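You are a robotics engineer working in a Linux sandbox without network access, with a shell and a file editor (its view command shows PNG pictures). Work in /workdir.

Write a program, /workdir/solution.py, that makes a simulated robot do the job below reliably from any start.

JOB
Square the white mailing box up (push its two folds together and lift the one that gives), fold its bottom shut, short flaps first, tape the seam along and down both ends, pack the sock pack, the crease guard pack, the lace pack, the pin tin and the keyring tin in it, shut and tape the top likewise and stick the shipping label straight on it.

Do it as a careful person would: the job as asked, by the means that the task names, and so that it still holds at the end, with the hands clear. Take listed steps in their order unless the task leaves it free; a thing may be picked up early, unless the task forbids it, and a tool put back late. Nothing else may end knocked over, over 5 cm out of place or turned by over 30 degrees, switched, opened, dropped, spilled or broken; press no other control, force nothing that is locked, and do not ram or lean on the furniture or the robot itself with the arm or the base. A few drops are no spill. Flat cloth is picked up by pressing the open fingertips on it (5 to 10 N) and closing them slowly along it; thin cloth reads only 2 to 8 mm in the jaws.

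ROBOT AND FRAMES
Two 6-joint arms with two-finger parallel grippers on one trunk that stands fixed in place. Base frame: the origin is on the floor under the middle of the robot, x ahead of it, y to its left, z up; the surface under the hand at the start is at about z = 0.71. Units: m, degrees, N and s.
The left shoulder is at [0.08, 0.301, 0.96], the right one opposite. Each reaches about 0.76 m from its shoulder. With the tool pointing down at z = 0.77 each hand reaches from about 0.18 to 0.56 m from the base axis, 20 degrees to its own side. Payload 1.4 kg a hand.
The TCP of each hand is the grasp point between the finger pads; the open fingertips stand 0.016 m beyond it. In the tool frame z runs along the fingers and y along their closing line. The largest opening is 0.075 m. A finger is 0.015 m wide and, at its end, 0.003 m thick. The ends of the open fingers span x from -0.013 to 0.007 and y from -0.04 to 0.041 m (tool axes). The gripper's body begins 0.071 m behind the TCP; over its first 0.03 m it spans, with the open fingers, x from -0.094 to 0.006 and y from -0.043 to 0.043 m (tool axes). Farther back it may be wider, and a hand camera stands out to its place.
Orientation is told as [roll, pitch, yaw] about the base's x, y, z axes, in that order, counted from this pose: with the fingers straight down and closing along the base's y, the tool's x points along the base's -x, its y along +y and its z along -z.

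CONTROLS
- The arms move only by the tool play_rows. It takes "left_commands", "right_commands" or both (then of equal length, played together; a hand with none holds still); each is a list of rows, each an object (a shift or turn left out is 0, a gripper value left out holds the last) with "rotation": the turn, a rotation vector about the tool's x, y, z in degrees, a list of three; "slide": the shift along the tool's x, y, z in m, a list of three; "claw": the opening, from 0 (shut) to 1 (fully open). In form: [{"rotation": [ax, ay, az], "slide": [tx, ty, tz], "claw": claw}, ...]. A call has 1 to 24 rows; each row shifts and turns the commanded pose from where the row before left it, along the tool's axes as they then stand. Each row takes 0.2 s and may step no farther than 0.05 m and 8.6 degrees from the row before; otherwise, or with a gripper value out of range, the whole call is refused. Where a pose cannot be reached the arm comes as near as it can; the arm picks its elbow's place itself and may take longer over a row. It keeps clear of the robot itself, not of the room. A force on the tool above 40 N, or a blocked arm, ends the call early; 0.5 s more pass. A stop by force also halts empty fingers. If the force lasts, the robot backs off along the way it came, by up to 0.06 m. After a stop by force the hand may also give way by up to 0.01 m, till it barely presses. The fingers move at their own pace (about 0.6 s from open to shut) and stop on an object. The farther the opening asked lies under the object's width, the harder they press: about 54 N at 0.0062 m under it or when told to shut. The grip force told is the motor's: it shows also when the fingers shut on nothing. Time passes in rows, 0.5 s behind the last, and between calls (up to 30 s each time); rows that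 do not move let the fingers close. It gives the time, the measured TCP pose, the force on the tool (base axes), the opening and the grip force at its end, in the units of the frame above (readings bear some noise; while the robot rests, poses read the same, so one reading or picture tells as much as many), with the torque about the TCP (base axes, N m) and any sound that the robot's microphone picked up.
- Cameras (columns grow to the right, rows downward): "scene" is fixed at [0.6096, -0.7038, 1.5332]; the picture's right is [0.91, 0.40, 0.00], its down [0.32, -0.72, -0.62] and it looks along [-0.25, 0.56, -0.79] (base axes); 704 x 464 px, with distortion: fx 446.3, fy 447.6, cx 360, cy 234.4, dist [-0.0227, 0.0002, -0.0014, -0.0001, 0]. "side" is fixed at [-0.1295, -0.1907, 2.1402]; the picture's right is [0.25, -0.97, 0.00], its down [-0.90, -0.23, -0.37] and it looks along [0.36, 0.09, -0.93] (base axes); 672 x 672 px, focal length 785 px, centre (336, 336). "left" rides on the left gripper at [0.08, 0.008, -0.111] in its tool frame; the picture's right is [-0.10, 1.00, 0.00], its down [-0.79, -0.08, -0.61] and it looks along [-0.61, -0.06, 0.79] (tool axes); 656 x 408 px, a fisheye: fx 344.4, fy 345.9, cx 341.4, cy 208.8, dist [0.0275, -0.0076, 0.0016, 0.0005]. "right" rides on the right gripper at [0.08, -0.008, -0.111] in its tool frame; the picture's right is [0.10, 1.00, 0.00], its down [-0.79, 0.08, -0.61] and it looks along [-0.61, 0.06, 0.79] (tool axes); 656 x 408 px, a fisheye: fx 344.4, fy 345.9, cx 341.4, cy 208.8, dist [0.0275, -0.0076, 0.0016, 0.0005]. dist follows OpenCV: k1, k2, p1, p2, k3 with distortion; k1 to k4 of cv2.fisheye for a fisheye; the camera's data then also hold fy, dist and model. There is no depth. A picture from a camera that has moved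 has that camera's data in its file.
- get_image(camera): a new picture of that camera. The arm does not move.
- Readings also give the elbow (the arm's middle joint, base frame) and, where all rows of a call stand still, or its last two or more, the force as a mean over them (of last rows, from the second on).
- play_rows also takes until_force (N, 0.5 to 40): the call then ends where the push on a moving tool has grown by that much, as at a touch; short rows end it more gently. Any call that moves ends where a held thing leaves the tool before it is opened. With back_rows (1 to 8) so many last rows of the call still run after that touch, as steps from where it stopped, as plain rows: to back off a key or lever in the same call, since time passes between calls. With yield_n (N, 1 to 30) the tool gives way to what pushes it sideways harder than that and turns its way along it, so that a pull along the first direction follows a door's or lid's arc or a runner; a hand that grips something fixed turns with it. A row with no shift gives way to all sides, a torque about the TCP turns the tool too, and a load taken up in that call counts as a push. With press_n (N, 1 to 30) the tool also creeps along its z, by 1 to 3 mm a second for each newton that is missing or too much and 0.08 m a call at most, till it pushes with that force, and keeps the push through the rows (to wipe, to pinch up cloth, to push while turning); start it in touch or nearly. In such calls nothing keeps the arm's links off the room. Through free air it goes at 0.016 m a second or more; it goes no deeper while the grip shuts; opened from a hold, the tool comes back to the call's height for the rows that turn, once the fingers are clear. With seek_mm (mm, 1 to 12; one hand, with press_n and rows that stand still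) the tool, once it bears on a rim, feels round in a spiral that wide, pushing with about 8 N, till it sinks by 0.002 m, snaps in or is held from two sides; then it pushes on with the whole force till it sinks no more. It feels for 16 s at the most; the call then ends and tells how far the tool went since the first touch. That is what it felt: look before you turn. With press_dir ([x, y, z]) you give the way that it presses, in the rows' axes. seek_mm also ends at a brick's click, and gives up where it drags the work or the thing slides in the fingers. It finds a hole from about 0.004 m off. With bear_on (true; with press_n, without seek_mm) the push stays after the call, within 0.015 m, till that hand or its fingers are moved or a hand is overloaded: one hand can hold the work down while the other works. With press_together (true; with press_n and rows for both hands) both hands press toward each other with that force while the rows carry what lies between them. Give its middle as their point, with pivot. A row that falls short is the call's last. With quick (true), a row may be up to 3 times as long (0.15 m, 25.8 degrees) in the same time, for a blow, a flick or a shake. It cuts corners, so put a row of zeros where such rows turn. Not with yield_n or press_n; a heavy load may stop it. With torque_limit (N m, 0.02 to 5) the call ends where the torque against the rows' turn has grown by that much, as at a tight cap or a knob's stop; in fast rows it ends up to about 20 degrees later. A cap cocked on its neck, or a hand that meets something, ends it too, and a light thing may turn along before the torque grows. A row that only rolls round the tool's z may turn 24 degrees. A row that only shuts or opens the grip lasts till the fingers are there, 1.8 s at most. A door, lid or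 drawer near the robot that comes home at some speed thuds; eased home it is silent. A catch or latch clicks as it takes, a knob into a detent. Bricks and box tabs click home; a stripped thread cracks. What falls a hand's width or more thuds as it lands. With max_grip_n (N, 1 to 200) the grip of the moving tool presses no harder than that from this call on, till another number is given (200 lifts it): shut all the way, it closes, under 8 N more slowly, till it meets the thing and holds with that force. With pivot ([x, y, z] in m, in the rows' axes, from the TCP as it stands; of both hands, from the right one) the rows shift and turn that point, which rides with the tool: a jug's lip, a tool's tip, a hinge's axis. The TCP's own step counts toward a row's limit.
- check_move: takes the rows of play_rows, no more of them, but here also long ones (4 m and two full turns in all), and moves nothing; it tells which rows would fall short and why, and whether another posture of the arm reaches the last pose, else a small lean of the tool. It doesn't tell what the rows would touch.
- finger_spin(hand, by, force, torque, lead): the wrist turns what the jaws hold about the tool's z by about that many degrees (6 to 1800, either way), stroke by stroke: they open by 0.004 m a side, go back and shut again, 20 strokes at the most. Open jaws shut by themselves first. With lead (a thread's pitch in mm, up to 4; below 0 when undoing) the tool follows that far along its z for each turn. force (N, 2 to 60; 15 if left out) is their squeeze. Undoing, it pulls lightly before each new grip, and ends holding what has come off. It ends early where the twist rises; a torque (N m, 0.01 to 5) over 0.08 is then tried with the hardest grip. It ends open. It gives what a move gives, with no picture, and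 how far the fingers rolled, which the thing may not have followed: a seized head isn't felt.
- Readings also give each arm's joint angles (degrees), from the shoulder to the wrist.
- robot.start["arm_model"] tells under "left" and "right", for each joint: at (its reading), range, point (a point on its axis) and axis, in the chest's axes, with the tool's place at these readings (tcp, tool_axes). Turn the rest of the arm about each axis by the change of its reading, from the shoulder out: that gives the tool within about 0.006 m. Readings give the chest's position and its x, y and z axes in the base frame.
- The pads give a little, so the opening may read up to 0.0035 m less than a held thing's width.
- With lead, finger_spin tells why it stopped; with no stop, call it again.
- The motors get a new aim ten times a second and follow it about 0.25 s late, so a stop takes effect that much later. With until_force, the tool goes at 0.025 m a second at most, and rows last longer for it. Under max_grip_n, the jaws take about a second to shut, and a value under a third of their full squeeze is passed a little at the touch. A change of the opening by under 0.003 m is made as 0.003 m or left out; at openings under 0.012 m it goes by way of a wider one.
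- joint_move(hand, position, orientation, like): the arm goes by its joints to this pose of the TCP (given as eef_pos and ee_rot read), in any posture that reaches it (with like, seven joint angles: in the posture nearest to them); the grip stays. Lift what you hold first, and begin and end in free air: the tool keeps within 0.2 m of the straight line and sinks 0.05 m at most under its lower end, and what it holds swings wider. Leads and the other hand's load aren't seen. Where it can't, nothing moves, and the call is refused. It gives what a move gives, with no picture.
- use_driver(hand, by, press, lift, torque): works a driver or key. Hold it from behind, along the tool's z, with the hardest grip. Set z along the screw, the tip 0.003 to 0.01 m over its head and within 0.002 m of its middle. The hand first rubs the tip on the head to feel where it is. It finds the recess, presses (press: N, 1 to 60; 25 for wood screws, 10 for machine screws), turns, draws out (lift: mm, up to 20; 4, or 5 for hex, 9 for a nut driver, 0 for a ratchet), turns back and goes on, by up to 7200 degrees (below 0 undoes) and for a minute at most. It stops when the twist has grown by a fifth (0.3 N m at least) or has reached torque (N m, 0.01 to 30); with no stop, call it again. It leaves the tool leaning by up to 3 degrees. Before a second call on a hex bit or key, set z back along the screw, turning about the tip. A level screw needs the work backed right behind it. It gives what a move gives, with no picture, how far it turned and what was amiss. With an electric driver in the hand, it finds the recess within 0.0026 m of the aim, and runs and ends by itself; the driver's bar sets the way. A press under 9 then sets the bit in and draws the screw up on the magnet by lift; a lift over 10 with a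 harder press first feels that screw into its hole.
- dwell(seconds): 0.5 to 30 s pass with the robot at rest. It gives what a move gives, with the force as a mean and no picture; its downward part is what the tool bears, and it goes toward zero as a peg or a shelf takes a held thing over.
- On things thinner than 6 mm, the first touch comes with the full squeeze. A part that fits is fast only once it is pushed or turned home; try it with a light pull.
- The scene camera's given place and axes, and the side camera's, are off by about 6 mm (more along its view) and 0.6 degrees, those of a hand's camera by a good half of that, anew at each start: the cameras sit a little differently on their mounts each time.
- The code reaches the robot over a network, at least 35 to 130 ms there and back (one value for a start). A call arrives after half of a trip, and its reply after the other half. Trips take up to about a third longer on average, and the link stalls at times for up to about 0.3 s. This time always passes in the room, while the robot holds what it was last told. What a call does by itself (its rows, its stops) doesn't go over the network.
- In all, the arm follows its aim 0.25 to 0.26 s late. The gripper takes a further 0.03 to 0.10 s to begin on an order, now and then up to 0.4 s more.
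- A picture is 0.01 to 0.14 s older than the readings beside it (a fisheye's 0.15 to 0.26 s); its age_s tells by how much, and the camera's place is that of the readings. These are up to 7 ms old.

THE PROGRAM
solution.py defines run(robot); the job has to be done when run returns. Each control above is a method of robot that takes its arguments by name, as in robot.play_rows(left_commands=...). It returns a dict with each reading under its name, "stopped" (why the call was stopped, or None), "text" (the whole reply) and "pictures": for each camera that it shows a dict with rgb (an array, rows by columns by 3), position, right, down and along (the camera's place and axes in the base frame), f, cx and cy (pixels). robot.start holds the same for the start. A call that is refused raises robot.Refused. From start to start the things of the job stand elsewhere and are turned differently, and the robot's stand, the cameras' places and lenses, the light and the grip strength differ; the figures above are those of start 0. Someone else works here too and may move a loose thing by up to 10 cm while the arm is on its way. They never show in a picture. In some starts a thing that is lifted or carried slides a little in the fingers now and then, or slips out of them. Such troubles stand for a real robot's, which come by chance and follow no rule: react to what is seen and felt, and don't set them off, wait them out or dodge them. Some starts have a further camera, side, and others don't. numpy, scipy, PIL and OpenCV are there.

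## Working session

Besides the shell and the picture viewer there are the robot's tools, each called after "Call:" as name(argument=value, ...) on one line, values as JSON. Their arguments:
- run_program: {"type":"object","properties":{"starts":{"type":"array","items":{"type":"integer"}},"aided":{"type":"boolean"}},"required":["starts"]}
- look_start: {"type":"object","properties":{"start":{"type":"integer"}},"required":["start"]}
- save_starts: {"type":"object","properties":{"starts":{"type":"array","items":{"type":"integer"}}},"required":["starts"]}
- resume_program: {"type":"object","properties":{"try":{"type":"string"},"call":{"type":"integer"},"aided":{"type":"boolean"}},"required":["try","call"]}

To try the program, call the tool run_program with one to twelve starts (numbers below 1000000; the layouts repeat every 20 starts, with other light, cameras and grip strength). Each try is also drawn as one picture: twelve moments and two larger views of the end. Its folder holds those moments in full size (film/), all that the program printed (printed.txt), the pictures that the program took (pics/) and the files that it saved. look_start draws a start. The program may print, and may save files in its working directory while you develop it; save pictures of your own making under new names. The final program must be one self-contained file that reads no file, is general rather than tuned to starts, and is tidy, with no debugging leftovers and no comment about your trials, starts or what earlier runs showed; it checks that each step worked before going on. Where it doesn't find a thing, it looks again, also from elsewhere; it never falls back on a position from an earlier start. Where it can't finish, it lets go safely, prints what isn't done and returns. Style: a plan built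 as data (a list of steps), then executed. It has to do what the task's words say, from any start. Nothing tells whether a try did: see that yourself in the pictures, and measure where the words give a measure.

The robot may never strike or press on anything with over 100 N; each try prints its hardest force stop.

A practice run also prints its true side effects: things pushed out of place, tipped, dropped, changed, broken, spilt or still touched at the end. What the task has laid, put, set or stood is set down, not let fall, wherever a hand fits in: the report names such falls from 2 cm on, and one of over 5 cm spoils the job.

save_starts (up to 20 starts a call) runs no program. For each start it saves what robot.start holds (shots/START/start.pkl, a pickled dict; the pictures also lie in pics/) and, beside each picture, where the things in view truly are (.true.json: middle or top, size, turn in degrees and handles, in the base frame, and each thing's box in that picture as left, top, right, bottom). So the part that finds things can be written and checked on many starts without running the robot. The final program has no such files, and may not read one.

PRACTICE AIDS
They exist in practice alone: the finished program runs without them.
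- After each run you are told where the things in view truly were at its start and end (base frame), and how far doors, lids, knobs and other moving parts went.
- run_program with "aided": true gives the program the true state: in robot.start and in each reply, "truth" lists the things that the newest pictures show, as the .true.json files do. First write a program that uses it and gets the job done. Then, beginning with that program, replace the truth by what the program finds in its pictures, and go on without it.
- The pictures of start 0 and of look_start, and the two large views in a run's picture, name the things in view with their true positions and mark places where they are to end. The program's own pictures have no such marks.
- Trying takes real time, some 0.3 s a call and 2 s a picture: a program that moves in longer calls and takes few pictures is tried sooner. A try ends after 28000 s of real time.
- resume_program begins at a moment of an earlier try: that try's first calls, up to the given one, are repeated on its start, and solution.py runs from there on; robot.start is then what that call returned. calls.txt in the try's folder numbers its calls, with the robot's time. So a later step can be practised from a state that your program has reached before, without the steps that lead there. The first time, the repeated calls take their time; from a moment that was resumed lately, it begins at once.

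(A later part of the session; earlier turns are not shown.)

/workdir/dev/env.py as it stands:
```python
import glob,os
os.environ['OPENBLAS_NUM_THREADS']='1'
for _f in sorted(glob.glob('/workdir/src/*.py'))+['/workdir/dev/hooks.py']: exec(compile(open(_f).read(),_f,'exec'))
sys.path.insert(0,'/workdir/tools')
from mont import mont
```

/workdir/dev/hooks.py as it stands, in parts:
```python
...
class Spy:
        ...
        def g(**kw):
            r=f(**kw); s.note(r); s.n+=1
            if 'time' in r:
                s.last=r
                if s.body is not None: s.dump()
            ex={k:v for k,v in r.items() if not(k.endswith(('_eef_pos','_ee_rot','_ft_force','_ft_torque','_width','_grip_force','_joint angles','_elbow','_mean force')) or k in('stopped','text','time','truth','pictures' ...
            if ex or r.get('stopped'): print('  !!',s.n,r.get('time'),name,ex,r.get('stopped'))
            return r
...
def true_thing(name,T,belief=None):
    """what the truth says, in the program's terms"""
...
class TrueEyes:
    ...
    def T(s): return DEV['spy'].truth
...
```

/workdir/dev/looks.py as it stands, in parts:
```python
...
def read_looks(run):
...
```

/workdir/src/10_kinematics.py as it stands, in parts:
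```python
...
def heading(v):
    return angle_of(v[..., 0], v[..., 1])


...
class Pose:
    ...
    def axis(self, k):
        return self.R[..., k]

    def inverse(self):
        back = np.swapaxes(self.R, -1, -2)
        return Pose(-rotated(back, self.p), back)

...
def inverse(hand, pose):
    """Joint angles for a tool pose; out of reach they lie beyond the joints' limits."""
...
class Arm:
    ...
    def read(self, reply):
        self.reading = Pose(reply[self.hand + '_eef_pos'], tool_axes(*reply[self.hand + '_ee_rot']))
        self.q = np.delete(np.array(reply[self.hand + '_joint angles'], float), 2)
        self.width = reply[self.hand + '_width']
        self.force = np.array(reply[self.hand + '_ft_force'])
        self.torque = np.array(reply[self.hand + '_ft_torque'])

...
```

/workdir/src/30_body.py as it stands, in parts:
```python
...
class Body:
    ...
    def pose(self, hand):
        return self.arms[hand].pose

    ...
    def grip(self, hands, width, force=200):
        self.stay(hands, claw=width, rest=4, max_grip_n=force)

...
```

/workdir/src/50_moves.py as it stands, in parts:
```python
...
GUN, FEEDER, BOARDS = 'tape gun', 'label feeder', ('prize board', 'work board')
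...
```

```bash
cd /workdir
cat src/10_kinematics.py | sed -n 120,290p; cat src/30_body.py
```

```text
    def shifted(self, by):
        return Pose(self.p + by, self.R)

    def turned(self, R, about):
        return Pose(about + rotated(R, self.p - about), R @ self.R)

    def toward(self, other, share):
        return Pose(self.p + share * (other.p - self.p), self.R @ turn(share * turn_vector(self.R.T @ other.R)))

    def gap(self, other):
        angle = np.degrees(np.arccos(np.clip((np.sum(self.R * other.R) - 1) / 2, -1, 1)))
        return np.linalg.norm(self.p - other.p), angle


def joined(*poses):
    """Arrays of poses, one after the other along their last axis."""
    parts = [pose[:] for pose in poses]
    return Pose(np.concatenate([part.p for part in parts], axis=-2), np.concatenate([part.R for part in parts], axis=-3))


def tool_axes(roll=0.0, pitch=0.0, yaw=0.0):
    return rz(yaw) @ ry(pitch) @ rx(roll) @ np.diag([-1.0, 1.0, -1.0])


def axes_from(z, x):
    """Axes with the given z, and with x on the side of the given x."""
    z = unit(np.asarray(z, float))
    y = unit(cross(z, np.asarray(x, float)))
    return triple(cross(y, z), y, z)


# ---------------------------------------------------------------- the arms

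JOINT_LOW = vec(-148, -88, 16, -87, 3, -117)
JOINT_HIGH = vec(173, 118, 174, 87, 177, 117)
JOINT_PACE = vec(5, 4, 4, 7, 7, 7)
JOINT_LAG = vec(0, 0, 0, 1.2, 1.2, 1.2)
STIFFNESS = np.radians(vec(80, 80, 80, 10, 10, 10))
DEAD_BAND = vec(0.25, 0.95, 0.85, 0.7, 0.8, 0.55)
FLEX = vec(0.03, 0.05, 0.03, 0.47, 0.7, 0.5)
BACKLASH = vec(0.16, 0.05, 0.02, 0.02, 0.08, 0.05)
TIP = vec(-0.003, 0, 0.016)
FLANGE_TO_TCP = vec(0.1663, 0, -0.044)
FLANGE_TO_TOOL = np.array([[0, 0, 1.0], [0, 1, 0], [-1, 0, 0]])


def shoulder(hand):
    return vec(0.06, 0.3 * SIDE[hand], 0.96)


def chain(hand, q):
    """The tool's pose, and a point on each joint's axis and that axis."""
    s = SIDE[hand]
    q = np.moveaxis(q, -1, 0)
    base = rz(-s * q[0])
    upper = base @ ry(q[1])
    fore = base @ ry(q[1] + q[2] - 90)
    wrist = base @ ry(q[1] + q[2] + q[3] - 90)
    neck = wrist @ rz(s * (q[4] - 90))
    flange = neck @ rx(-s * q[5])
    links = shoulder(hand), 0.02 * base[..., 0], 0.264 * upper[..., 2], fore @ vec(0.245, 0, 0.06), 0.074 * wrist[..., 0], 0 * Z
    points = np.cumsum(np.swapaxes(triple(*links), -1, -2), axis=-2)
    axes = triple(-s * Z, base[..., 1], base[..., 1], base[..., 1], s * wrist[..., 2], -s * neck[..., 0])
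    return Pose(points[..., 5, :] + flange @ FLANGE_TO_TCP, flange @ FLANGE_TO_TOOL), points, np.swapaxes(axes, -1, -2)


def forward(hand, q):
    return chain(hand, q)[0]


def inverse(hand, pose):
    """Joint angles for a tool pose; out of reach they lie beyond the joints' limits."""
    s = SIDE[hand]
    flange = pose.R @ FLANGE_TO_TOOL.T
    centre = pose.p - flange @ FLANGE_TO_TCP - shoulder(hand)
    yaw = heading(centre)
    M = rz(-yaw) @ flange
    swing = np.degrees(np.arcsin(np.clip(M[..., 1, 0], -1, 1)))
    pitch = wrap(angle_of(M[..., 0, 0], -M[..., 2, 0]) - 60) + 60
    out = np.hypot(centre[..., 0], centre[..., 1]) - 0.02 - 0.074 * cos(pitch)
    up = centre[..., 2] + 0.074 * sin(pitch)
    upper, fore = 0.264, np.hypot(0.245, 0.06)
    c = (out ** 2 + up ** 2 - upper ** 2 - fore ** 2) / (2 * upper * fore)
    bend = np.degrees(np.arccos(np.clip(c, -1, 1)) - np.arccosh(np.maximum(c, 1)))
    lean = angle_of(up, out) - angle_of(upper + fore * cos(bend), fore * sin(bend))
    elbow = bend + angle_of(0.245, 0.06)
    return triple(-s * yaw, lean, elbow, pitch - lean - elbow + 90, 90 + s * swing, -s * angle_of(M[..., 1, 1], -M[..., 1, 2]))


def joint_margin(q):
    return np.minimum(q - JOINT_LOW, JOINT_HIGH - q).min(axis=-1)


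def joint_torques(hand, q, forces):
    """Torques of forces (base axes) at points (tool axes) about the six joints."""
    tool, points, axes = chain(hand, q)
    return sum((dot(cross(tool(at)[..., None, :] - points, force), axes) for at, force in forces), np.zeros(6))


def own_weight_torques(hand, q):
    tool, points, axes = chain(hand, q)
    centres = np.vstack([(points[1:4] + points[2:5]) / 2, points[4] + 0.04 * tool.R[:, 2], tool((-0.029, 0, -0.09))])
    weights = np.triu(np.ones((6, 6)))[:, 1:] * vec(11.8, 9.8, 3.9, 3.4, 5.9)
    levers = weights @ centres - weights.sum(axis=1)[:, None] * points
    return np.sum(cross(levers, -Z) * axes, axis=1)


class Arm:
    """What is known of one arm: its calibration, its readings, its last command and its load.

    A state of the arm is six joint angles and the force with which its point of contact pushes."""

    def __init__(self, hand, reply):
        self.hand = hand
        self.offsets = np.zeros(6)
        self.base = Pose()
        self.mount = None
        self.carried = []
        self.contact, self.push = TIP, np.zeros(3)
        self.trim = np.zeros(6)
        self.slide = np.zeros(6)
        self.read(reply)
        self.aim = self.reading
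        self.goal = self.q

    def read(self, reply):
        self.reading = Pose(reply[self.hand + '_eef_pos'], tool_axes(*reply[self.hand + '_ee_rot']))
        self.q = np.delete(np.array(reply[self.hand + '_joint angles'], float), 2)
        self.width = reply[self.hand + '_width']
        self.force = np.array(reply[self.hand + '_ft_force'])
        self.torque = np.array(reply[self.hand + '_ft_torque'])

    @property
    def state(self):
        return np.r_[self.goal, self.push]

    def load(self, q, push):
        """Joint torques from what the hand carries and from the force with which it pushes."""
        return joint_torques(self.hand, q, self.carried + [(self.contact, -push)])

    def sag(self, q, push):
        return FLEX * (own_weight_torques(self.hand, q) + self.load(q, push))

    def link_angles(self):
        return self.q + self.sag(self.q, self.push) - BACKLASH * self.slide

    @property
    def pose(self):
        return self.base @ forward(self.hand, self.link_angles() + self.offsets)

    @property
    def target(self):
        return self.base @ forward(self.hand, self.goal + self.offsets + self.sag(self.goal, self.push))

    @property
    def miss(self):
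        """How far the point of contact is from where it was sent."""
        return self.pose(self.contact) - self.target(self.contact)

    def roughly(self, poses):
        return inverse(self.hand, self.base.inverse() @ poses) - self.offsets

    def solve(self, pose, push=np.zeros(3)):
        """The state that puts the tool at a pose while it pushes with this force."""
        q = self.roughly(pose)
        return np.r_[q - self.sag(q, push), push]


# ---------------------------------------------------------------- moving and looking

def straight(start, end, step=0.03, swing=6.0, least=1):
    """Poses along a straight line, without the first."""
    distance, angle = start.gap(end)
    count = int(np.ceil(max(distance / step, angle / swing, least, 1)))
    return [start.toward(end, i / count) for i in range(1, count + 1)]


def stretched(path, count):
    """A path of joint angles spread over `count` rows, without its first point."""
    path = np.array(path)
    at = np.linspace(0, len(path) - 1, count + 1)[1:]
    return np.column_stack([np.interp(at, np.arange(len(path)), column) for column in path.T])


def for_hand(value, hand):
    return value[hand] if isinstance(value, dict) else value


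class Body:
    """Both arms and all cameras. Poses given to it are true poses; it allows for friction and load."""

    def __init__(self, robot):
        self.robot = robot
        self.arms = {hand: Arm(hand, robot.start) for hand in HANDS}
        self.lenses = {hand: View(hand, robot.start['pictures'][hand]) for hand in HANDS}
        self.interrupted = None
        self.heard = ''

    def call(self, control, **arguments):
        reply = getattr(self.robot, control)(**arguments)
        for arm in self.arms.values():
            arm.read(reply)
        self.heard = str(reply.get('heard'))
        return reply

    def pose(self, hand):
        return self.arms[hand].pose

    def goal(self, hand):
        return self.arms[hand].target

    def commands(self, hand, states):
        """Motor poses that bring the arm through states, a row each. The slow wrist joints are led."""
        arm, out = self.arms[hand], []
        pace = np.gradient(np.vstack([arm.goal, states[:, :6]]), axis=0)[1:]
        pace[-1] = 0
        for q, push, lead in zip(states[:, :6], states[:, 6:], np.clip(pace * JOINT_LAG, -4, 4)):
            arm.slide = np.clip(arm.slide + (q - arm.goal) / 0.3, -1, 1)
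            arm.goal, arm.push = q, push
            motors = q + lead + DEAD_BAND * arm.slide - arm.load(q, push) / STIFFNESS + arm.trim
            out.append(forward(hand, np.clip(motors, JOINT_LOW, JOINT_HIGH)))
        return out

    def play(self, goals, claw=None, rest=0, **options):
        """Run states, a row each, on one or both arms. False if the robot cut the move short."""
        count = max(len(path) for path in goals.values())
        goals = {hand: stretched([self.arms[hand].state, *path], count) for hand, path in goals.items()}
        parts = np.array_split(np.arange(count), int(np.ceil((count + rest) / 22)))
        for part in parts:
            rows = self.rows({hand: path[part] for hand, path in goals.items()})
            for hand in rows:
                rows[hand] += [{} for _ in range(rest if part is parts[-1] else 0)]
                if claw is not None:
                    rows[hand][0]['claw'] = float(np.clip(for_hand(claw, hand) / 0.075, 0, 1))
            if not self.send(rows, **options):
                return False
        return True

    def rows(self, goals):
        aims = {hand: [self.arms[hand].aim] + self.commands(hand, path) for hand, path in goals.items()}
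        rows = {hand: [] for hand in goals}
        for steps in zip(*(zip(a, a[1:]) for a in aims.values())):
            gaps = [start.gap(end) for start, end in steps]
            parts = max(1, *(int(np.ceil(max(distance / 0.048, angle / 8.4))) for distance, angle in gaps))
            for hand, (start, end) in zip(aims, steps):
                between = [start.toward(end, k / parts) for k in range(parts)] + [end]
                for before, after in zip(between, between[1:]):
                    change = before.inverse() @ after
                    rows[hand].append({'slide': change.p.tolist(), 'rotation': turn_vector(change.R).tolist()})
                self.arms[hand].aim = end
        return rows

    def send(self, rows, **options):
        for first in range(0, max(map(len, rows.values())), 24):
            reply = self.call('play_rows', **{h + '_commands': r[first:first + 24] for h, r in rows.items()}, **options)
            short = [f'{key}: {value}' for key, value in reply.items() if 'out of reach' in key or 'short' in key]
            if reply['stopped'] or short:
                self.interrupted = reply['stopped'] or short[0]
                for hand in rows:
                    self.take_up(hand)
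                return False
        return True

    def must(self, finished):
        if not finished:
            raise Failed(f'a move was cut short ({self.interrupted})')

    def take_up(self, hand):
        """Make the robot's commanded pose known again after it changed it by itself."""
        arm = self.arms[hand]
        reply = self.call('dwell', seconds=0.5)
        arm.aim, arm.goal, arm.push, arm.trim, arm.slide = arm.reading, arm.q, np.zeros(3), np.zeros(6), np.zeros(6)
        try:
            self.call('joint_move', hand=hand, position=list(reply[hand + '_eef_pos']),
                      orientation=list(reply[hand + '_ee_rot']), like=list(reply[hand + '_joint angles']))
        except self.robot.Refused:
            pass

    def states(self, hand, poses, push=(0, 0, 0)):
        """The arm's states for poses and for one force, or a force for each pose."""
        poses = list(poses)
        states = np.array([self.arms[hand].solve(*pair) for pair in zip(poses, np.broadcast_to(push, (len(poses), 3)))])
        if joint_margin(states[:, :6]).min() < -1.5:
            raise Failed(f'the {hand} hand cannot reach where it has to go')
        return states

    def follow(self, paths, push={}, **options):
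        """Run tool poses, a row each."""
        return self.play({hand: self.states(hand, poses, push.get(hand, 0 * Z)) for hand, poses in paths.items()}, **options)

    def move(self, targets, push={}, step=0.03, swing=6.0, **options):
        """Straight lines to the targets, on which the pushes change evenly to the given ones."""
        change = max(np.linalg.norm(push.get(hand, 0 * Z) - self.arms[hand].push) for hand in targets)
        paths = {hand: straight(self.goal(hand), pose, step, swing, change / 3) for hand, pose in targets.items()}
        ramps = {hand: stretched([self.arms[hand].push, push.get(hand, 0 * Z)], len(path)) for hand, path in paths.items()}
        return self.follow(paths, ramps, **options)

    def swing(self, targets, **options):
        """To the targets with every joint turning evenly."""
        paths = {}
        for hand, pose in targets.items():
            start, end = self.arms[hand].state, self.states(hand, [pose])[0]
            paths[hand] = stretched([start, end], max(1, int(np.ceil(np.max(np.abs(end - start)[:6] / JOINT_PACE)))))
        return self.play(paths, **options)

    def withdraw(self, shifts, **options):
        """Ease off what the hands push, then move them away."""
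        self.move({hand: self.goal(hand) for hand in shifts})
        return self.move({hand: self.goal(hand).shifted(shift) for hand, shift in shifts.items()}, step=0.01, **options)

    def stay(self, hands, **options):
        return self.play({hand: [self.arms[hand].state] for hand in hands}, **options)

    def settle(self, hands, within=0.0015, tries=4):
        """Correct the commands until the joints stand at their goals. True if they do."""
        self.stay(hands, rest=1)
        for _ in range(tries):
            off = []
            for hand in hands:
                arm = self.arms[hand]
                distance, angle = forward(hand, arm.goal).gap(arm.reading)
                if distance > within or angle > 400 * within:
                    miss = np.clip(arm.goal - arm.q, -6, 6)
                    fix = np.abs(miss) > 0.15
                    arm.trim = arm.trim + 0.85 * miss * fix
                    arm.slide = np.where(fix, np.sign(miss), arm.slide)
                    off.append(hand)
            if not off:
                return True
            self.stay(off, rest=2)
        return False

    def grip(self, hands, width, force=200):
        self.stay(hands, claw=width, rest=4, max_grip_n=force)

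    def look(self, name):
        view = View(name, self.robot.get_image(camera=name)['pictures'][name])
        if name in HANDS and self.arms[name].mount is not None:
            view.pose = self.pose(name) @ self.arms[name].mount
        return view


def placed(hand, x, y, z, roll=0.0, pitch=0.0, yaw=0.0):
    """A pose given for the left hand, mirrored for the right one."""
    s = SIDE[hand]
    return Pose((x, s * y, z), tool_axes(s * roll, pitch, s * yaw))


OUTER_VIEWS = [(0.30, 0.42, 0.98, 0, 0, 0), (0.38, 0.44, 0.91, 0, 10, -55), (0.30, 0.32, 0.92, -40, -15, -30),
               (0.39, 0.36, 0.90, 10, 8, 25), (0.33, 0.36, 1.08, 0, -45, -25)]
INNER_VIEWS = [(0.30, 0.10, 0.98, 0, 0, 0), (0.33, 0.05, 0.91, -5, 0, -85), (0.33, 0.24, 0.98, 35, -25, 10),
               (0.35, 0.10, 0.90, 5, 0, 35), (0.30, 0.12, 0.95, -35, -10, 10)]
REST = (0.27, 0.45, 0.99, 0, -5, -15)


def survey(body):
    """Photograph the table from many postures and calibrate the arms by it. Gives the pictures."""
    shots = []
    body.swing({hand: placed(hand, *REST) for hand in HANDS}, claw=0.075)
    for inner in HANDS:
        for near, far in zip(INNER_VIEWS, OUTER_VIEWS):
            body.swing({inner: placed(inner, *near), OTHER[inner]: placed(OTHER[inner], *far)}, rest=5)
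            for hand, arm in body.arms.items():
                shots.append((body.look(hand), arm.link_angles(), arm.reading))
        body.swing({hand: placed(hand, *REST) for hand in HANDS})
    calibrate(body.arms, shots)
    return [view for view, _, _ in shots]
```

```bash
cd /workdir && cat dev/looks.py && cat > /tmp/a1.py <<'E'
import sys; sys.path.insert(0,'/workdir/dev')
exec(open('/workdir/dev/looks.py').read())
for run in ('085_start110',):
    for L in read_looks(run):
        if L['kind']=='grip': print(L['name'],L['time'],L['T'].get('red tape gun'),[k for k in L['T'] if 'tape' in k]); break
E
python3 /tmp/a1.py; grep -n "leg\|meet" runs/085_start110/notes.txt | head -70 | cut -c1-110
```

```text
exec(open('/workdir/dev/env.py').read())
def read_looks(run):
    d=glob.glob('/workdir/runs/%s*'%run)[0]; files=[f for f in sorted(glob.glob(d+'/pics/*.png'),key=lambda f:int(os.path.basename(f).split('_')[0])) if not os.path.basename(f).startswith('000_')]; out=[]
    with open(d+'/looks.log','rb') as h:
        while True:
            try: L=_U(h).load()
            except EOFError: break
            vs=[]
            for m in L['views']:
                v=View.__new__(View); v.__dict__.update(m); v.file=files[v.index]; assert v.name in v.file,(v.name,v.file); vs.append(v)
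            L['views']=vs; out.append(L)
    return out
def pics(L):
    for v in L['views']: v.rgb=cv2.cvtColor(cv2.imread(v.file),cv2.COLOR_BGR2RGB)
    return L['views']
def states_of(run):
    import io
    d=glob.glob('/workdir/runs/%s*'%run)[0]; times={round(float(l.split()[1]),1) for l in open(d+'/calls.txt') if l.split()[0].isdigit()}; best=None
    for f in sorted(glob.glob('/workdir/state/*.log'))[::-1][:40]:
        rec=[]
        with open(f,'rb') as h:
            while True:
                try: rec.append(pickle.load(h))
                except Exception: break
        sc=sum(round(r[1],1) in times for r in rec)-3*sum(round(r[1],1) not in times for r in rec)
        if best is None or sc>best[0]: best=(sc,rec)
    return {r[2]:(r[1],(lambda b:lambda:_U(io.BytesIO(b)).load()[1]['bench'])(r[3])) for r in best[1]}
def tape_trace(S,a,z):
    for n in range(a,z+1):
        if n in S:
            b=S[n][1](); arm=b.body.arms['left']; r=b.body.arms['right']; ins=b.box.pose.inverse(); f=lambda p:((ins(p)-DECK*Z)*1000).round().astype(int)
            g=(ins@arm.pose@TAPING_GRIP.inverse()); lead=angle_of(-g.R[2,0],-g.R[0,0])
            print(n,'aim',f(arm.target(arm.contact)),'at',f(arm.pose(arm.contact)),'lead %.0f'%lead,'push',(ins.R@arm.push).round(1),'F',(ins.R@arm.force).round(),'w%.1f'%(arm.width*1000),'R',(ins.R@r.miss*1000).round().astype(int),b.body.heard[:22] if b.body.heard!='None' else '')
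right 405.2 {'name': 'red tape gun', 'centre': [0.574, -0.202, 1.029], 'size': [0.307, 0.125, 0.058], 'yaw': -60.0, 'tilt': 78, 'foot_top_z': [0.924, 1.133], 'handles': [[0.524, -0.122, 1.037]]} ['red tape gun']
61:253 meet [  0.581  -0.237   1.032 -63.889  14.564  76.071] 1.009
64:289 leg 80 22 43 0 0 [80.  0. 22.] None
65:290 leg 80 12 43 0 -0.5 [79.  1. 13.] None
66:291 leg 80 12 44 0 -5 [75.  1. 14.] None
67:292 leg 95.8 12 44 0 -5 [85.  5. 14.] None
68:293 leg 111.5 12 44 0 -5 [99.  5. 14.] None
69:294 leg 111.5 12 45 0 -0.5 [109.  -3.  12.] None
70:295 leg 123.5 20 47 0 0 [122.  -2.  17.] None
71:296 leg 143.5 4 52 0 0 [143.  -1.   1.] None
72:297 leg 143.5 -16 57 0 0 [141.   0. -19.] None
73:298 leg 135.5 -18 57 -0.5 0 [137.  -4. -21.] None
74:299 leg 135.5 -22 57 -4.8 0 [138.  -2. -25.] None
75:300 leg 135.5 -34 57 -4.8 0 [137.   1. -37.] None
76:301 leg 135.5 -46 57 -4.8 0 [137.   1. -49.] None
77:302 leg 135.5 -48 49 -3.5 0 [137.  -6. -46.] None
78:303 leg 135.5 -48 42 -3.5 0 [137.  -6. -46.] None
79:304 leg 135.5 -48 36 -3.5 0 [139.  -5. -44.] None
80:305 leg 135.5 -48 31 -3.5 0 [141.  -5. -44.] None
81:306 leg 135.5 -48 31 0 0 [138.   5. -46.] None
82:307 leg 165.5 -40 40 0 0 [164.  12. -44.] None
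86:335 leg 80 22 43 0 0 [77.  3. 26.] None
87:336 leg 80 12 43 0 -0.5 [81. -1. 14.] None
88:337 leg 80 12 44 0 -5 [81. -2. 14.] None
89:338 leg 95.8 12 44 0 -5 [92.  3. 14.] None
90:339 leg 111.5 12 44 0 -5 [104.   6.  15.] None
91:340 leg 111.5 12 45 0 -0.5 [111.  -0.  12.] None
92:341 leg 123.5 20 47 0 0 [125.  -1.  17.] None
93:342 leg 143.5 4 52 0 0 [146.  -0.   2.] None
94:343 leg 143.5 -16 57 0 0 [144.  -2. -19.] None
95:344 leg 135.5 -18 57 -0.5 0 [138.  -3. -17.] None
96:345 leg 135.5 -22 57 -4.8 0 [138.  -1. -21.] None
97:346 leg 135.5 -34 57 -4.8 0 [137.  -0. -33.] None
98:347 leg 135.5 -46 57 -4.8 0 [137.  -1. -43.] None
99:348 leg 135.5 -48 49 -3.5 0 [137.  -6. -43.] None
100:349 leg 135.5 -48 42 -3.5 0 [137.  -2. -46.] None
101:350 leg 135.5 -48 36 -3.5 0 [139.  -1. -44.] None
102:351 leg 135.5 -48 31 -3.5 0 [141.  -1. -45.] None
103:352 leg 135.5 -48 31 0 0 [139.   4. -45.] None
104:353 leg 165.5 -40 40 0 0 [167.   8. -42.] None
107:366 meet [  0.558  -0.041   1.032 -46.099  11.605  80.828] 1.004
119:441 meet [  0.583  -0.243   1.018 -62.205  15.454  77.334] 1.017
122:477 leg 80 22 43 0 0 [78. -2. 27.] None
123:478 leg 80 12 43 0 -0.5 [80.  2. 13.] None
124:479 leg 80 12 44 0 -5 [78.  1. 14.] rip
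125:480 leg 95.8 12 44 0 -5 [89.  4. 14.] rip
126:481 leg 111.5 12 44 0 -5 [104.   4.  13.] rip
127:482 leg 111.5 12 45 0 -0.5 [109.  -1.  12.] None
128:483 leg 123.5 20 47 0 0 [123.  -3.  19.] None
129:484 leg 143.5 4 52 0 0 [144.  -2.   3.] None
130:485 leg 143.5 -16 57 0 0 [144.  -0. -18.] None
131:486 leg 135.5 -18 57 -0.5 0 [137.  -0. -17.] None
132:487 leg 135.5 -22 57 -4.8 0 [138.  -1. -20.] None
133:488 leg 135.5 -34 57 -4.8 0 [137.  -2. -30.] None
134:489 leg 135.5 -46 57 -4.8 0 [137.  -2. -42.] None
135:490 leg 135.5 -48 49 -3.5 0 [137.  -6. -43.] None
136:491 leg 135.5 -48 42 -3.5 0 [137.  -3. -45.] snap
137:492 leg 135.5 -48 42 0 0 [134.   5. -45.] None
138:493 leg 165.5 -40 40 0 0 [160.   8. -38.] None
143:514 leg -135.5 -16.3 29 0.5 0 [-139.    6.  -23.] None
144:515 leg -135.5 -16.3 29 3.5 0 [-138.    6.  -19.] None
145:516 leg -135.5 -14.3 29 4.5 0 [-137.    5.  -18.] rip
146:517 leg -135.5 -5 32 4.5 0 [-134.   -0.  -17.] None
147:518 leg -135.5 -5 32 0.5 0 [-131.    1.  -19.] None
148:519 leg -137.5 12 38 0 0 [-140.   -1.    5.] None
149:520 leg -123.5 21 39 0 0 [-129.    1.   17.] None
150:521 leg -103.5 22 43 0 0 [-107.   -2.   20.] None
151:522 leg -103.5 12 43 0 -0.5 [-108.   -0.   11.] None
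152:523 leg -103.5 12 44 0 -5 [-109.    0.   12.] None
153:524 leg -76.6 12 44 0 -5 [-84.   3.  12.] rip
154:525 leg -49.7 12 44 0 -5 [-58.   3.  12.] rip
```

View /workdir/runs/085_start110/film.png

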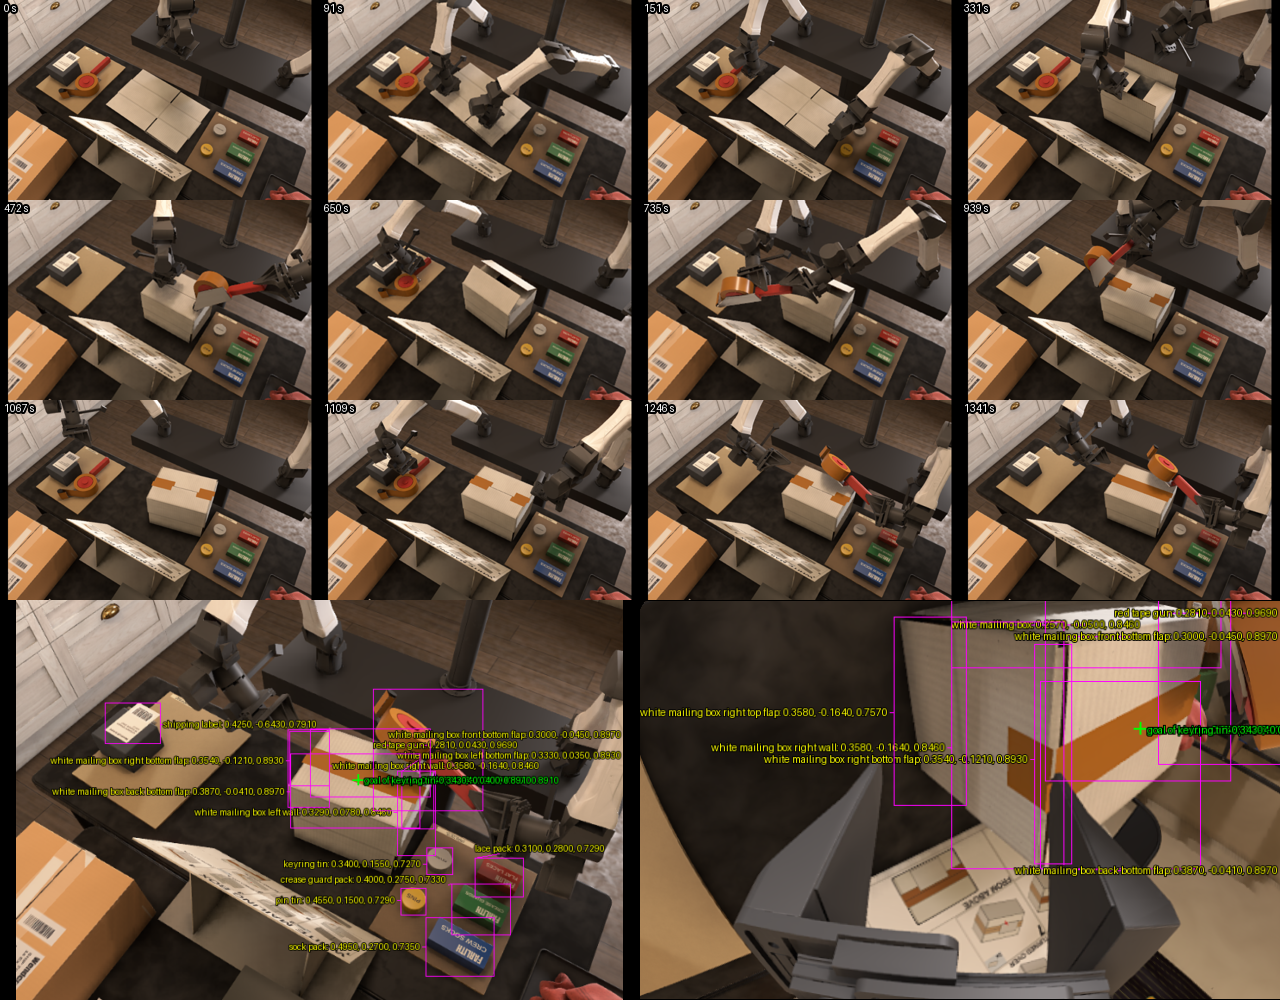

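```bash
cd /workdir && cat > /tmp/a1.py <<'E'
import sys
exec(open('/workdir/dev/looks.py').read())
for run in ['084_start100']+['085_start%d'%s for s in (101,105,106,107,110,112,115,117)]:
    LL=read_looks(run); T=LL[0]['T']['red tape gun']; g=true_thing(GUN,LL[0]['T']).pose
    h0=g.inverse()(np.array(T['handles'][0])) if 'handles' in T else None
    print(run,h0)
    k=0
    for L in LL:
        if L['kind']=='grip' and L['T'].get('red tape gun') and k<9:
            k+=1
            t=L['T']['red tape gun']; hand=L['name']; G=L['arms'][hand].pose@L['loads'][hand].grip.inverse(); I=G.inverse()
            c=I(np.array(t['centre']))-(-.0366,-.0099,0)
            if 'handles' not in t: print('  ',hand,L['time'],(c*1000).round()); continue
            h=I(np.array(t['handles'][0]))-h0
            tilt=np.degrees(np.arccos(G.R[2,2]))
            print('  %5s %6.0f'%(hand,L['time']),'centre',(c*1000).round(),'handle',(h*1000).round(),'pivot y %.1f z %.1f'%(np.degrees((c[2]-h[2])/(-.0366-h0[0])),np.degrees((c[1]-h[1])/(-.0366-h0[0]))),'tilt %d vs %.0f'%(t['tilt'],tilt),'yaw %d vs %.0f'%(t['yaw'],heading(G.axis(0))),'w %.1f'%(L['arms'][hand].width*1000), L['aim'][:12])
E
python3 /tmp/a1.py
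```

```text
084_start100 [-0.13  -0.027  0.   ]
085_start101 [-0.13  -0.027  0.   ]
  right    464 centre [ 2.  2. -4.] handle [ 2.  1. -5.] pivot y 0.8 z 0.6 tilt 73 vs 73 yaw -42 vs -41 w 21.8 take the tap
   left    498 centre [3. 0. 3.] handle [3. 0. 0.] pivot y 1.4 z 0.1 tilt 89 vs 89 yaw -93 vs -91 w 21.8 tack the bot
   left    562 centre [-0. -2.  1.] handle [-0. -1.  1.] pivot y 0.4 z -0.3 tilt 88 vs 89 yaw -94 vs -93 w 21.8 tape the bot
   left    646 centre [ 1. -2.  3.] handle [ 1. -3.  1.] pivot y 1.4 z 0.3 tilt 39 vs 38 yaw -107 vs -106 w 21.8 tape the bot
   left    728 centre [ 0. -0.  2.] handle [ 0. -2.  0.] pivot y 1.3 z 1.0 tilt 47 vs 46 yaw -111 vs -111 w 21.8 tape the bot
   left    835 centre [-2. -3. -2.] handle [-2. -1. -1.] pivot y -0.5 z -0.9 tilt 94 vs 94 yaw -97 vs -98 w 21.8 put the tape
  right    870 centre [ 5. -1. -5.] handle [ 5. -1. -5.] pivot y 0.3 z 0.2 tilt 1 vs 1 yaw 2 vs 2 w 21.8 put the tape
085_start105 [-0.13  -0.026  0.   ]
  right    402 centre [ 0. -1. -5.] handle [ 1. -2. -5.] pivot y -0.0 z 0.3 tilt 73 vs 73 yaw -78 vs -78 w 21.9 take the tap
   left    435 centre [ 6. -1.  2.] handle [ 6. -2.  1.] pivot y 0.7 z 0.6 tilt 89 vs 89 yaw -89 vs -88 w 21.9 tack the bot
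   left    500 centre [-0. -3. -1.] handle [-0. -3. -2.] pivot y 0.4 z -0.5 tilt 89 vs 89 yaw -89 vs -89 w 21.9 tape the bot
   left    609 centre [ 1.  0. -7.] handle [ 1. -1. -3.] pivot y -2.2 z 0.6 tilt 70 vs 69 yaw -58 vs -60 w 21.9 put the tape
  right    644 centre [-2.  2. -9.] handle [-2.  1. -6.] pivot y -2.4 z 0.5 tilt 2 vs 0 yaw -2 vs -2 w 21.9 put the tape
085_start106 [-0.13  -0.027  0.   ]
  right    413 centre [ 1.  0. -6.] handle [ 0.  0. -5.] pivot y -0.9 z 0.2 tilt 85 vs 84 yaw -46 vs -46 w 21.8 take the tap
   left    447 centre [ -1.   3. -10.] handle [-1.  2. -8.] pivot y -1.1 z 0.8 tilt 90 vs 89 yaw -90 vs -92 w 21.8 tack the bot
   left    510 centre [  0.   1. -11.] handle [ 0.  1. -8.] pivot y -1.8 z -0.3 tilt 91 vs 91 yaw -90 vs -92 w 21.8 tape the bot
   left    622 centre [  0.   1. -13.] handle [ -1.   1. -10.] pivot y -1.7 z -0.4 tilt 89 vs 89 yaw -61 vs -62 w 21.8 put the tape
  right    657 centre [ -2.  -1. -18.] handle [ -3.  -1. -14.] pivot y -2.0 z -0.1 tilt 1 vs 1 yaw 0 vs 0 w 21.8 put the tape
  right   1218 centre [-2.  0. -7.] handle [-2. -0. -7.] pivot y -0.5 z 0.2 tilt 89 vs 89 yaw -61 vs -62 w 21.8 take the tap
   left   1249 centre [ 2.  2. -3.] handle [ 1.  2. -1.] pivot y -0.8 z -0.1 tilt 89 vs 89 yaw -94 vs -95 w 21.8 tack the top
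   left   1312 centre [-0.  1. -2.] handle [-0.  1. -1.] pivot y -0.4 z -0.0 tilt 90 vs 90 yaw -94 vs -94 w 21.8 tape the top
   left   1371 centre [-0. -3. -4.] handle [-1. -3. -4.] pivot y -0.3 z 0.1 tilt 105 vs 105 yaw 15 vs 15 w 21.8 tape the top
085_start107 [-0.13  -0.028  0.   ]
  right    593 centre [  1.  -2. -13.] handle [  1.  -0. -12.] pivot y -0.4 z -1.3 tilt 72 vs 72 yaw -71 vs -71 w 21.8 take the tap
   left    628 centre [-0. -4. -8.] handle [-0. -3. -7.] pivot y -0.6 z -0.6 tilt 91 vs 91 yaw -82 vs -83 w 21.8 tack the bot
   left    698 centre [ 1. -2. -9.] handle [ 0. -1. -8.] pivot y -0.5 z -0.6 tilt 92 vs 92 yaw -80 vs -80 w 21.8 tape the bot
   left    797 centre [-2.  0. -6.] handle [-2.  1. -7.] pivot y 0.6 z -0.4 tilt 79 vs 79 yaw -123 vs -123 w 21.8 tape the bot
   left    928 centre [  3.   3. -12.] handle [  3.   3. -10.] pivot y -1.0 z -0.1 tilt 74 vs 74 yaw -36 vs -36 w 21.8 put the tape
  right    964 centre [ -2.  -2. -12.] handle [ -2.  -1. -12.] pivot y -0.4 z -0.1 tilt 2 vs 1 yaw 0 vs 0 w 21.8 put the tape
  right   1063 centre [-10.  -2. -19.] handle [-10.   0. -15.] pivot y -2.5 z -1.4 tilt 63 vs 63 yaw -37 vs -39 w 21.8 take the tap
   left   1090 centre [ 4.  3. -9.] handle [ 4.  3. -9.] pivot y -0.2 z 0.0 tilt 62 vs 62 yaw -38 vs -38 w 21.8 tape the bot
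   left   1169 centre [ -0.   5. -11.] handle [ -0.   4. -10.] pivot y -0.7 z 0.6 tilt 74 vs 74 yaw -36 vs -36 w 21.8 put the tape
085_start110 [-0.13  -0.027  0.   ]
  right    405 centre [  2.   1. -12.] handle [ 3.  1. -6.] pivot y -3.5 z 0.0 tilt 78 vs 77 yaw -60 vs -64 w 21.7 take the tap
   left    439 centre [ -0.   1. -15.] handle [-0.  1. -8.] pivot y -4.2 z 0.1 tilt 92 vs 88 yaw -86 vs -92 w 21.7 tack the bot
   left    518 centre [  1.  -1. -16.] handle [ 1. -0. -9.] pivot y -4.2 z -0.4 tilt 93 vs 90 yaw -83 vs -89 w 21.7 tack the bot
   left    601 centre [ -1.   4. -17.] handle [ -0.   3. -11.] pivot y -4.2 z 0.5 tilt 82 vs 81 yaw -42 vs -47 w 21.7 put the tape
  right    637 centre [ -3.  -3. -24.] handle [ -2.  -4. -10.] pivot y -8.4 z 0.6 tilt 8 vs 1 yaw -2 vs -2 w 21.7 put the tape
  right    723 centre [ 2.  1. -8.] handle [ 2.  1. -9.] pivot y 0.2 z 0.1 tilt 78 vs 78 yaw -62 vs -62 w 21.7 take the tap
   left    756 centre [ -1.  -0. -14.] handle [ -2.   0. -12.] pivot y -1.3 z -0.2 tilt 90 vs 89 yaw -87 vs -88 w 21.7 tack the bot
   left    817 centre [  0.  -1. -14.] handle [ -0.  -0. -12.] pivot y -0.7 z -0.2 tilt 91 vs 90 yaw -87 vs -89 w 21.7 tape the bot
   left    917 centre [  0.   0. -12.] handle [ -0.   1. -11.] pivot y -0.5 z -0.4 tilt 90 vs 90 yaw -124 vs -125 w 21.7 tape the bot
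085_start112 [-0.13  -0.027  0.   ]
  right    581 centre [-11.   2. -14.] handle [-11.   1. -23.] pivot y 5.6 z 0.3 tilt 73 vs 74 yaw -77 vs -71 w 21.6 take the tap
   left    613 centre [  1.   0. -11.] handle [  2.   0. -21.] pivot y 6.2 z 0.1 tilt 84 vs 89 yaw -99 vs -91 w 21.6 tack the bot
   left    678 centre [  0.  -1. -12.] handle [  0.  -0. -21.] pivot y 5.6 z -0.6 tilt 85 vs 90 yaw -100 vs -91 w 21.9 tape the bot
   left    782 centre [  0.   1. -14.] handle [ -0.   1. -23.] pivot y 5.1 z 0.1 tilt 86 vs 88 yaw -61 vs -56 w 21.6 put the tape
  right    820 centre [  7.  -4. -15.] handle [  8.  -4. -25.] pivot y 6.3 z 0.3 tilt 7 vs 1 yaw 0 vs 0 w 21.6 put the tape
  right    907 centre [14.  0. -4.] handle [14.  0. -5.] pivot y 0.9 z 0.1 tilt 84 vs 84 yaw -61 vs -59 w 21.9 take the tap
   left    932 centre [ -2.   3. -10.] handle [ -3.   2. -12.] pivot y 0.9 z 0.4 tilt 85 vs 84 yaw -61 vs -60 w 21.9 tape the bot
   left   1006 centre [ -4.   2. -11.] handle [ -4.   1. -11.] pivot y -0.1 z 0.9 tilt 72 vs 71 yaw -37 vs -37 w 21.9 put the tape
  right   1038 centre [ -0.  -4. -15.] handle [ -0.  -4. -17.] pivot y 1.0 z 0.3 tilt 3 vs 2 yaw -1 vs -1 w 21.9 put the tape
085_start115 [-0.13  -0.027  0.   ]
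  right    439 centre [ 3.  1. -8.] handle [ 4. -1. -9.] pivot y 0.4 z 0.8 tilt 78 vs 78 yaw -56 vs -56 w 21.8 take the tap
   left    475 centre [-0. -0. -2.] handle [ 0. -1. -3.] pivot y 0.6 z 0.7 tilt 89 vs 90 yaw -92 vs -91 w 21.8 tack the bot
   left    542 centre [ 0. -3. -3.] handle [ 0. -2. -3.] pivot y 0.3 z -0.3 tilt 89 vs 89 yaw -92 vs -91 w 21.8 tape the bot
   left    656 centre [ 2.  2. -2.] handle [ 2.  3. -2.] pivot y 0.5 z -0.4 tilt 74 vs 74 yaw -74 vs -73 w 21.8 put the tape
   left    710 centre [ 0.  1. -1.] handle [-0.  1. -2.] pivot y 0.7 z 0.1 tilt 81 vs 82 yaw -72 vs -71 w 21.8 put the tape
  right    746 centre [ -1.  -4. -12.] handle [ -1.  -4. -10.] pivot y -0.9 z 0.1 tilt 1 vs 1 yaw -6 vs -6 w 21.8 put the tape
085_start117 [-0.13  -0.027  0.   ]
  right    342 centre [ -2.  -1. -10.] handle [-2. -2. -8.] pivot y -1.1 z 0.6 tilt 77 vs 76 yaw -66 vs -67 w 21.8 take the tap
   left    371 centre [ 2.  0. -5.] handle [ 2. -0. -5.] pivot y -0.4 z 0.2 tilt 90 vs 89 yaw -86 vs -87 w 21.8 tack the bot
   left    431 centre [ 1. -2. -8.] handle [ 1. -1. -5.] pivot y -1.9 z -0.8 tilt 91 vs 90 yaw -85 vs -87 w 21.8 tape the bot
   left    472 centre [-1. -4. -9.] handle [-1. -3. -7.] pivot y -1.4 z -0.6 tilt 107 vs 106 yaw 12 vs 13 w 21.8 tape the bot
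   left    580 centre [ 1.  2. -6.] handle [ 1.  1. -4.] pivot y -0.7 z 0.6 tilt 79 vs 79 yaw -62 vs -63 w 21.8 put the tape
  right    614 centre [-0. -2. -9.] handle [-0. -2. -7.] pivot y -1.0 z -0.1 tilt 1 vs 1 yaw -5 vs -5 w 21.8 put the tape
  right    696 centre [-1.  1. -7.] handle [-1.  0. -7.] pivot y -0.4 z 0.5 tilt 82 vs 82 yaw -53 vs -54 w 21.8 take the tap
   left    720 centre [-0.  2. -7.] handle [ 1.  1. -7.] pivot y -0.2 z 0.5 tilt 82 vs 81 yaw -54 vs -54 w 21.8 tape the bot
   left    778 centre [ 1.  2. -8.] handle [ 1.  1. -6.] pivot y -0.8 z 0.3 tilt 83 vs 82 yaw -48 vs -49 w 21.8 put the tape
```

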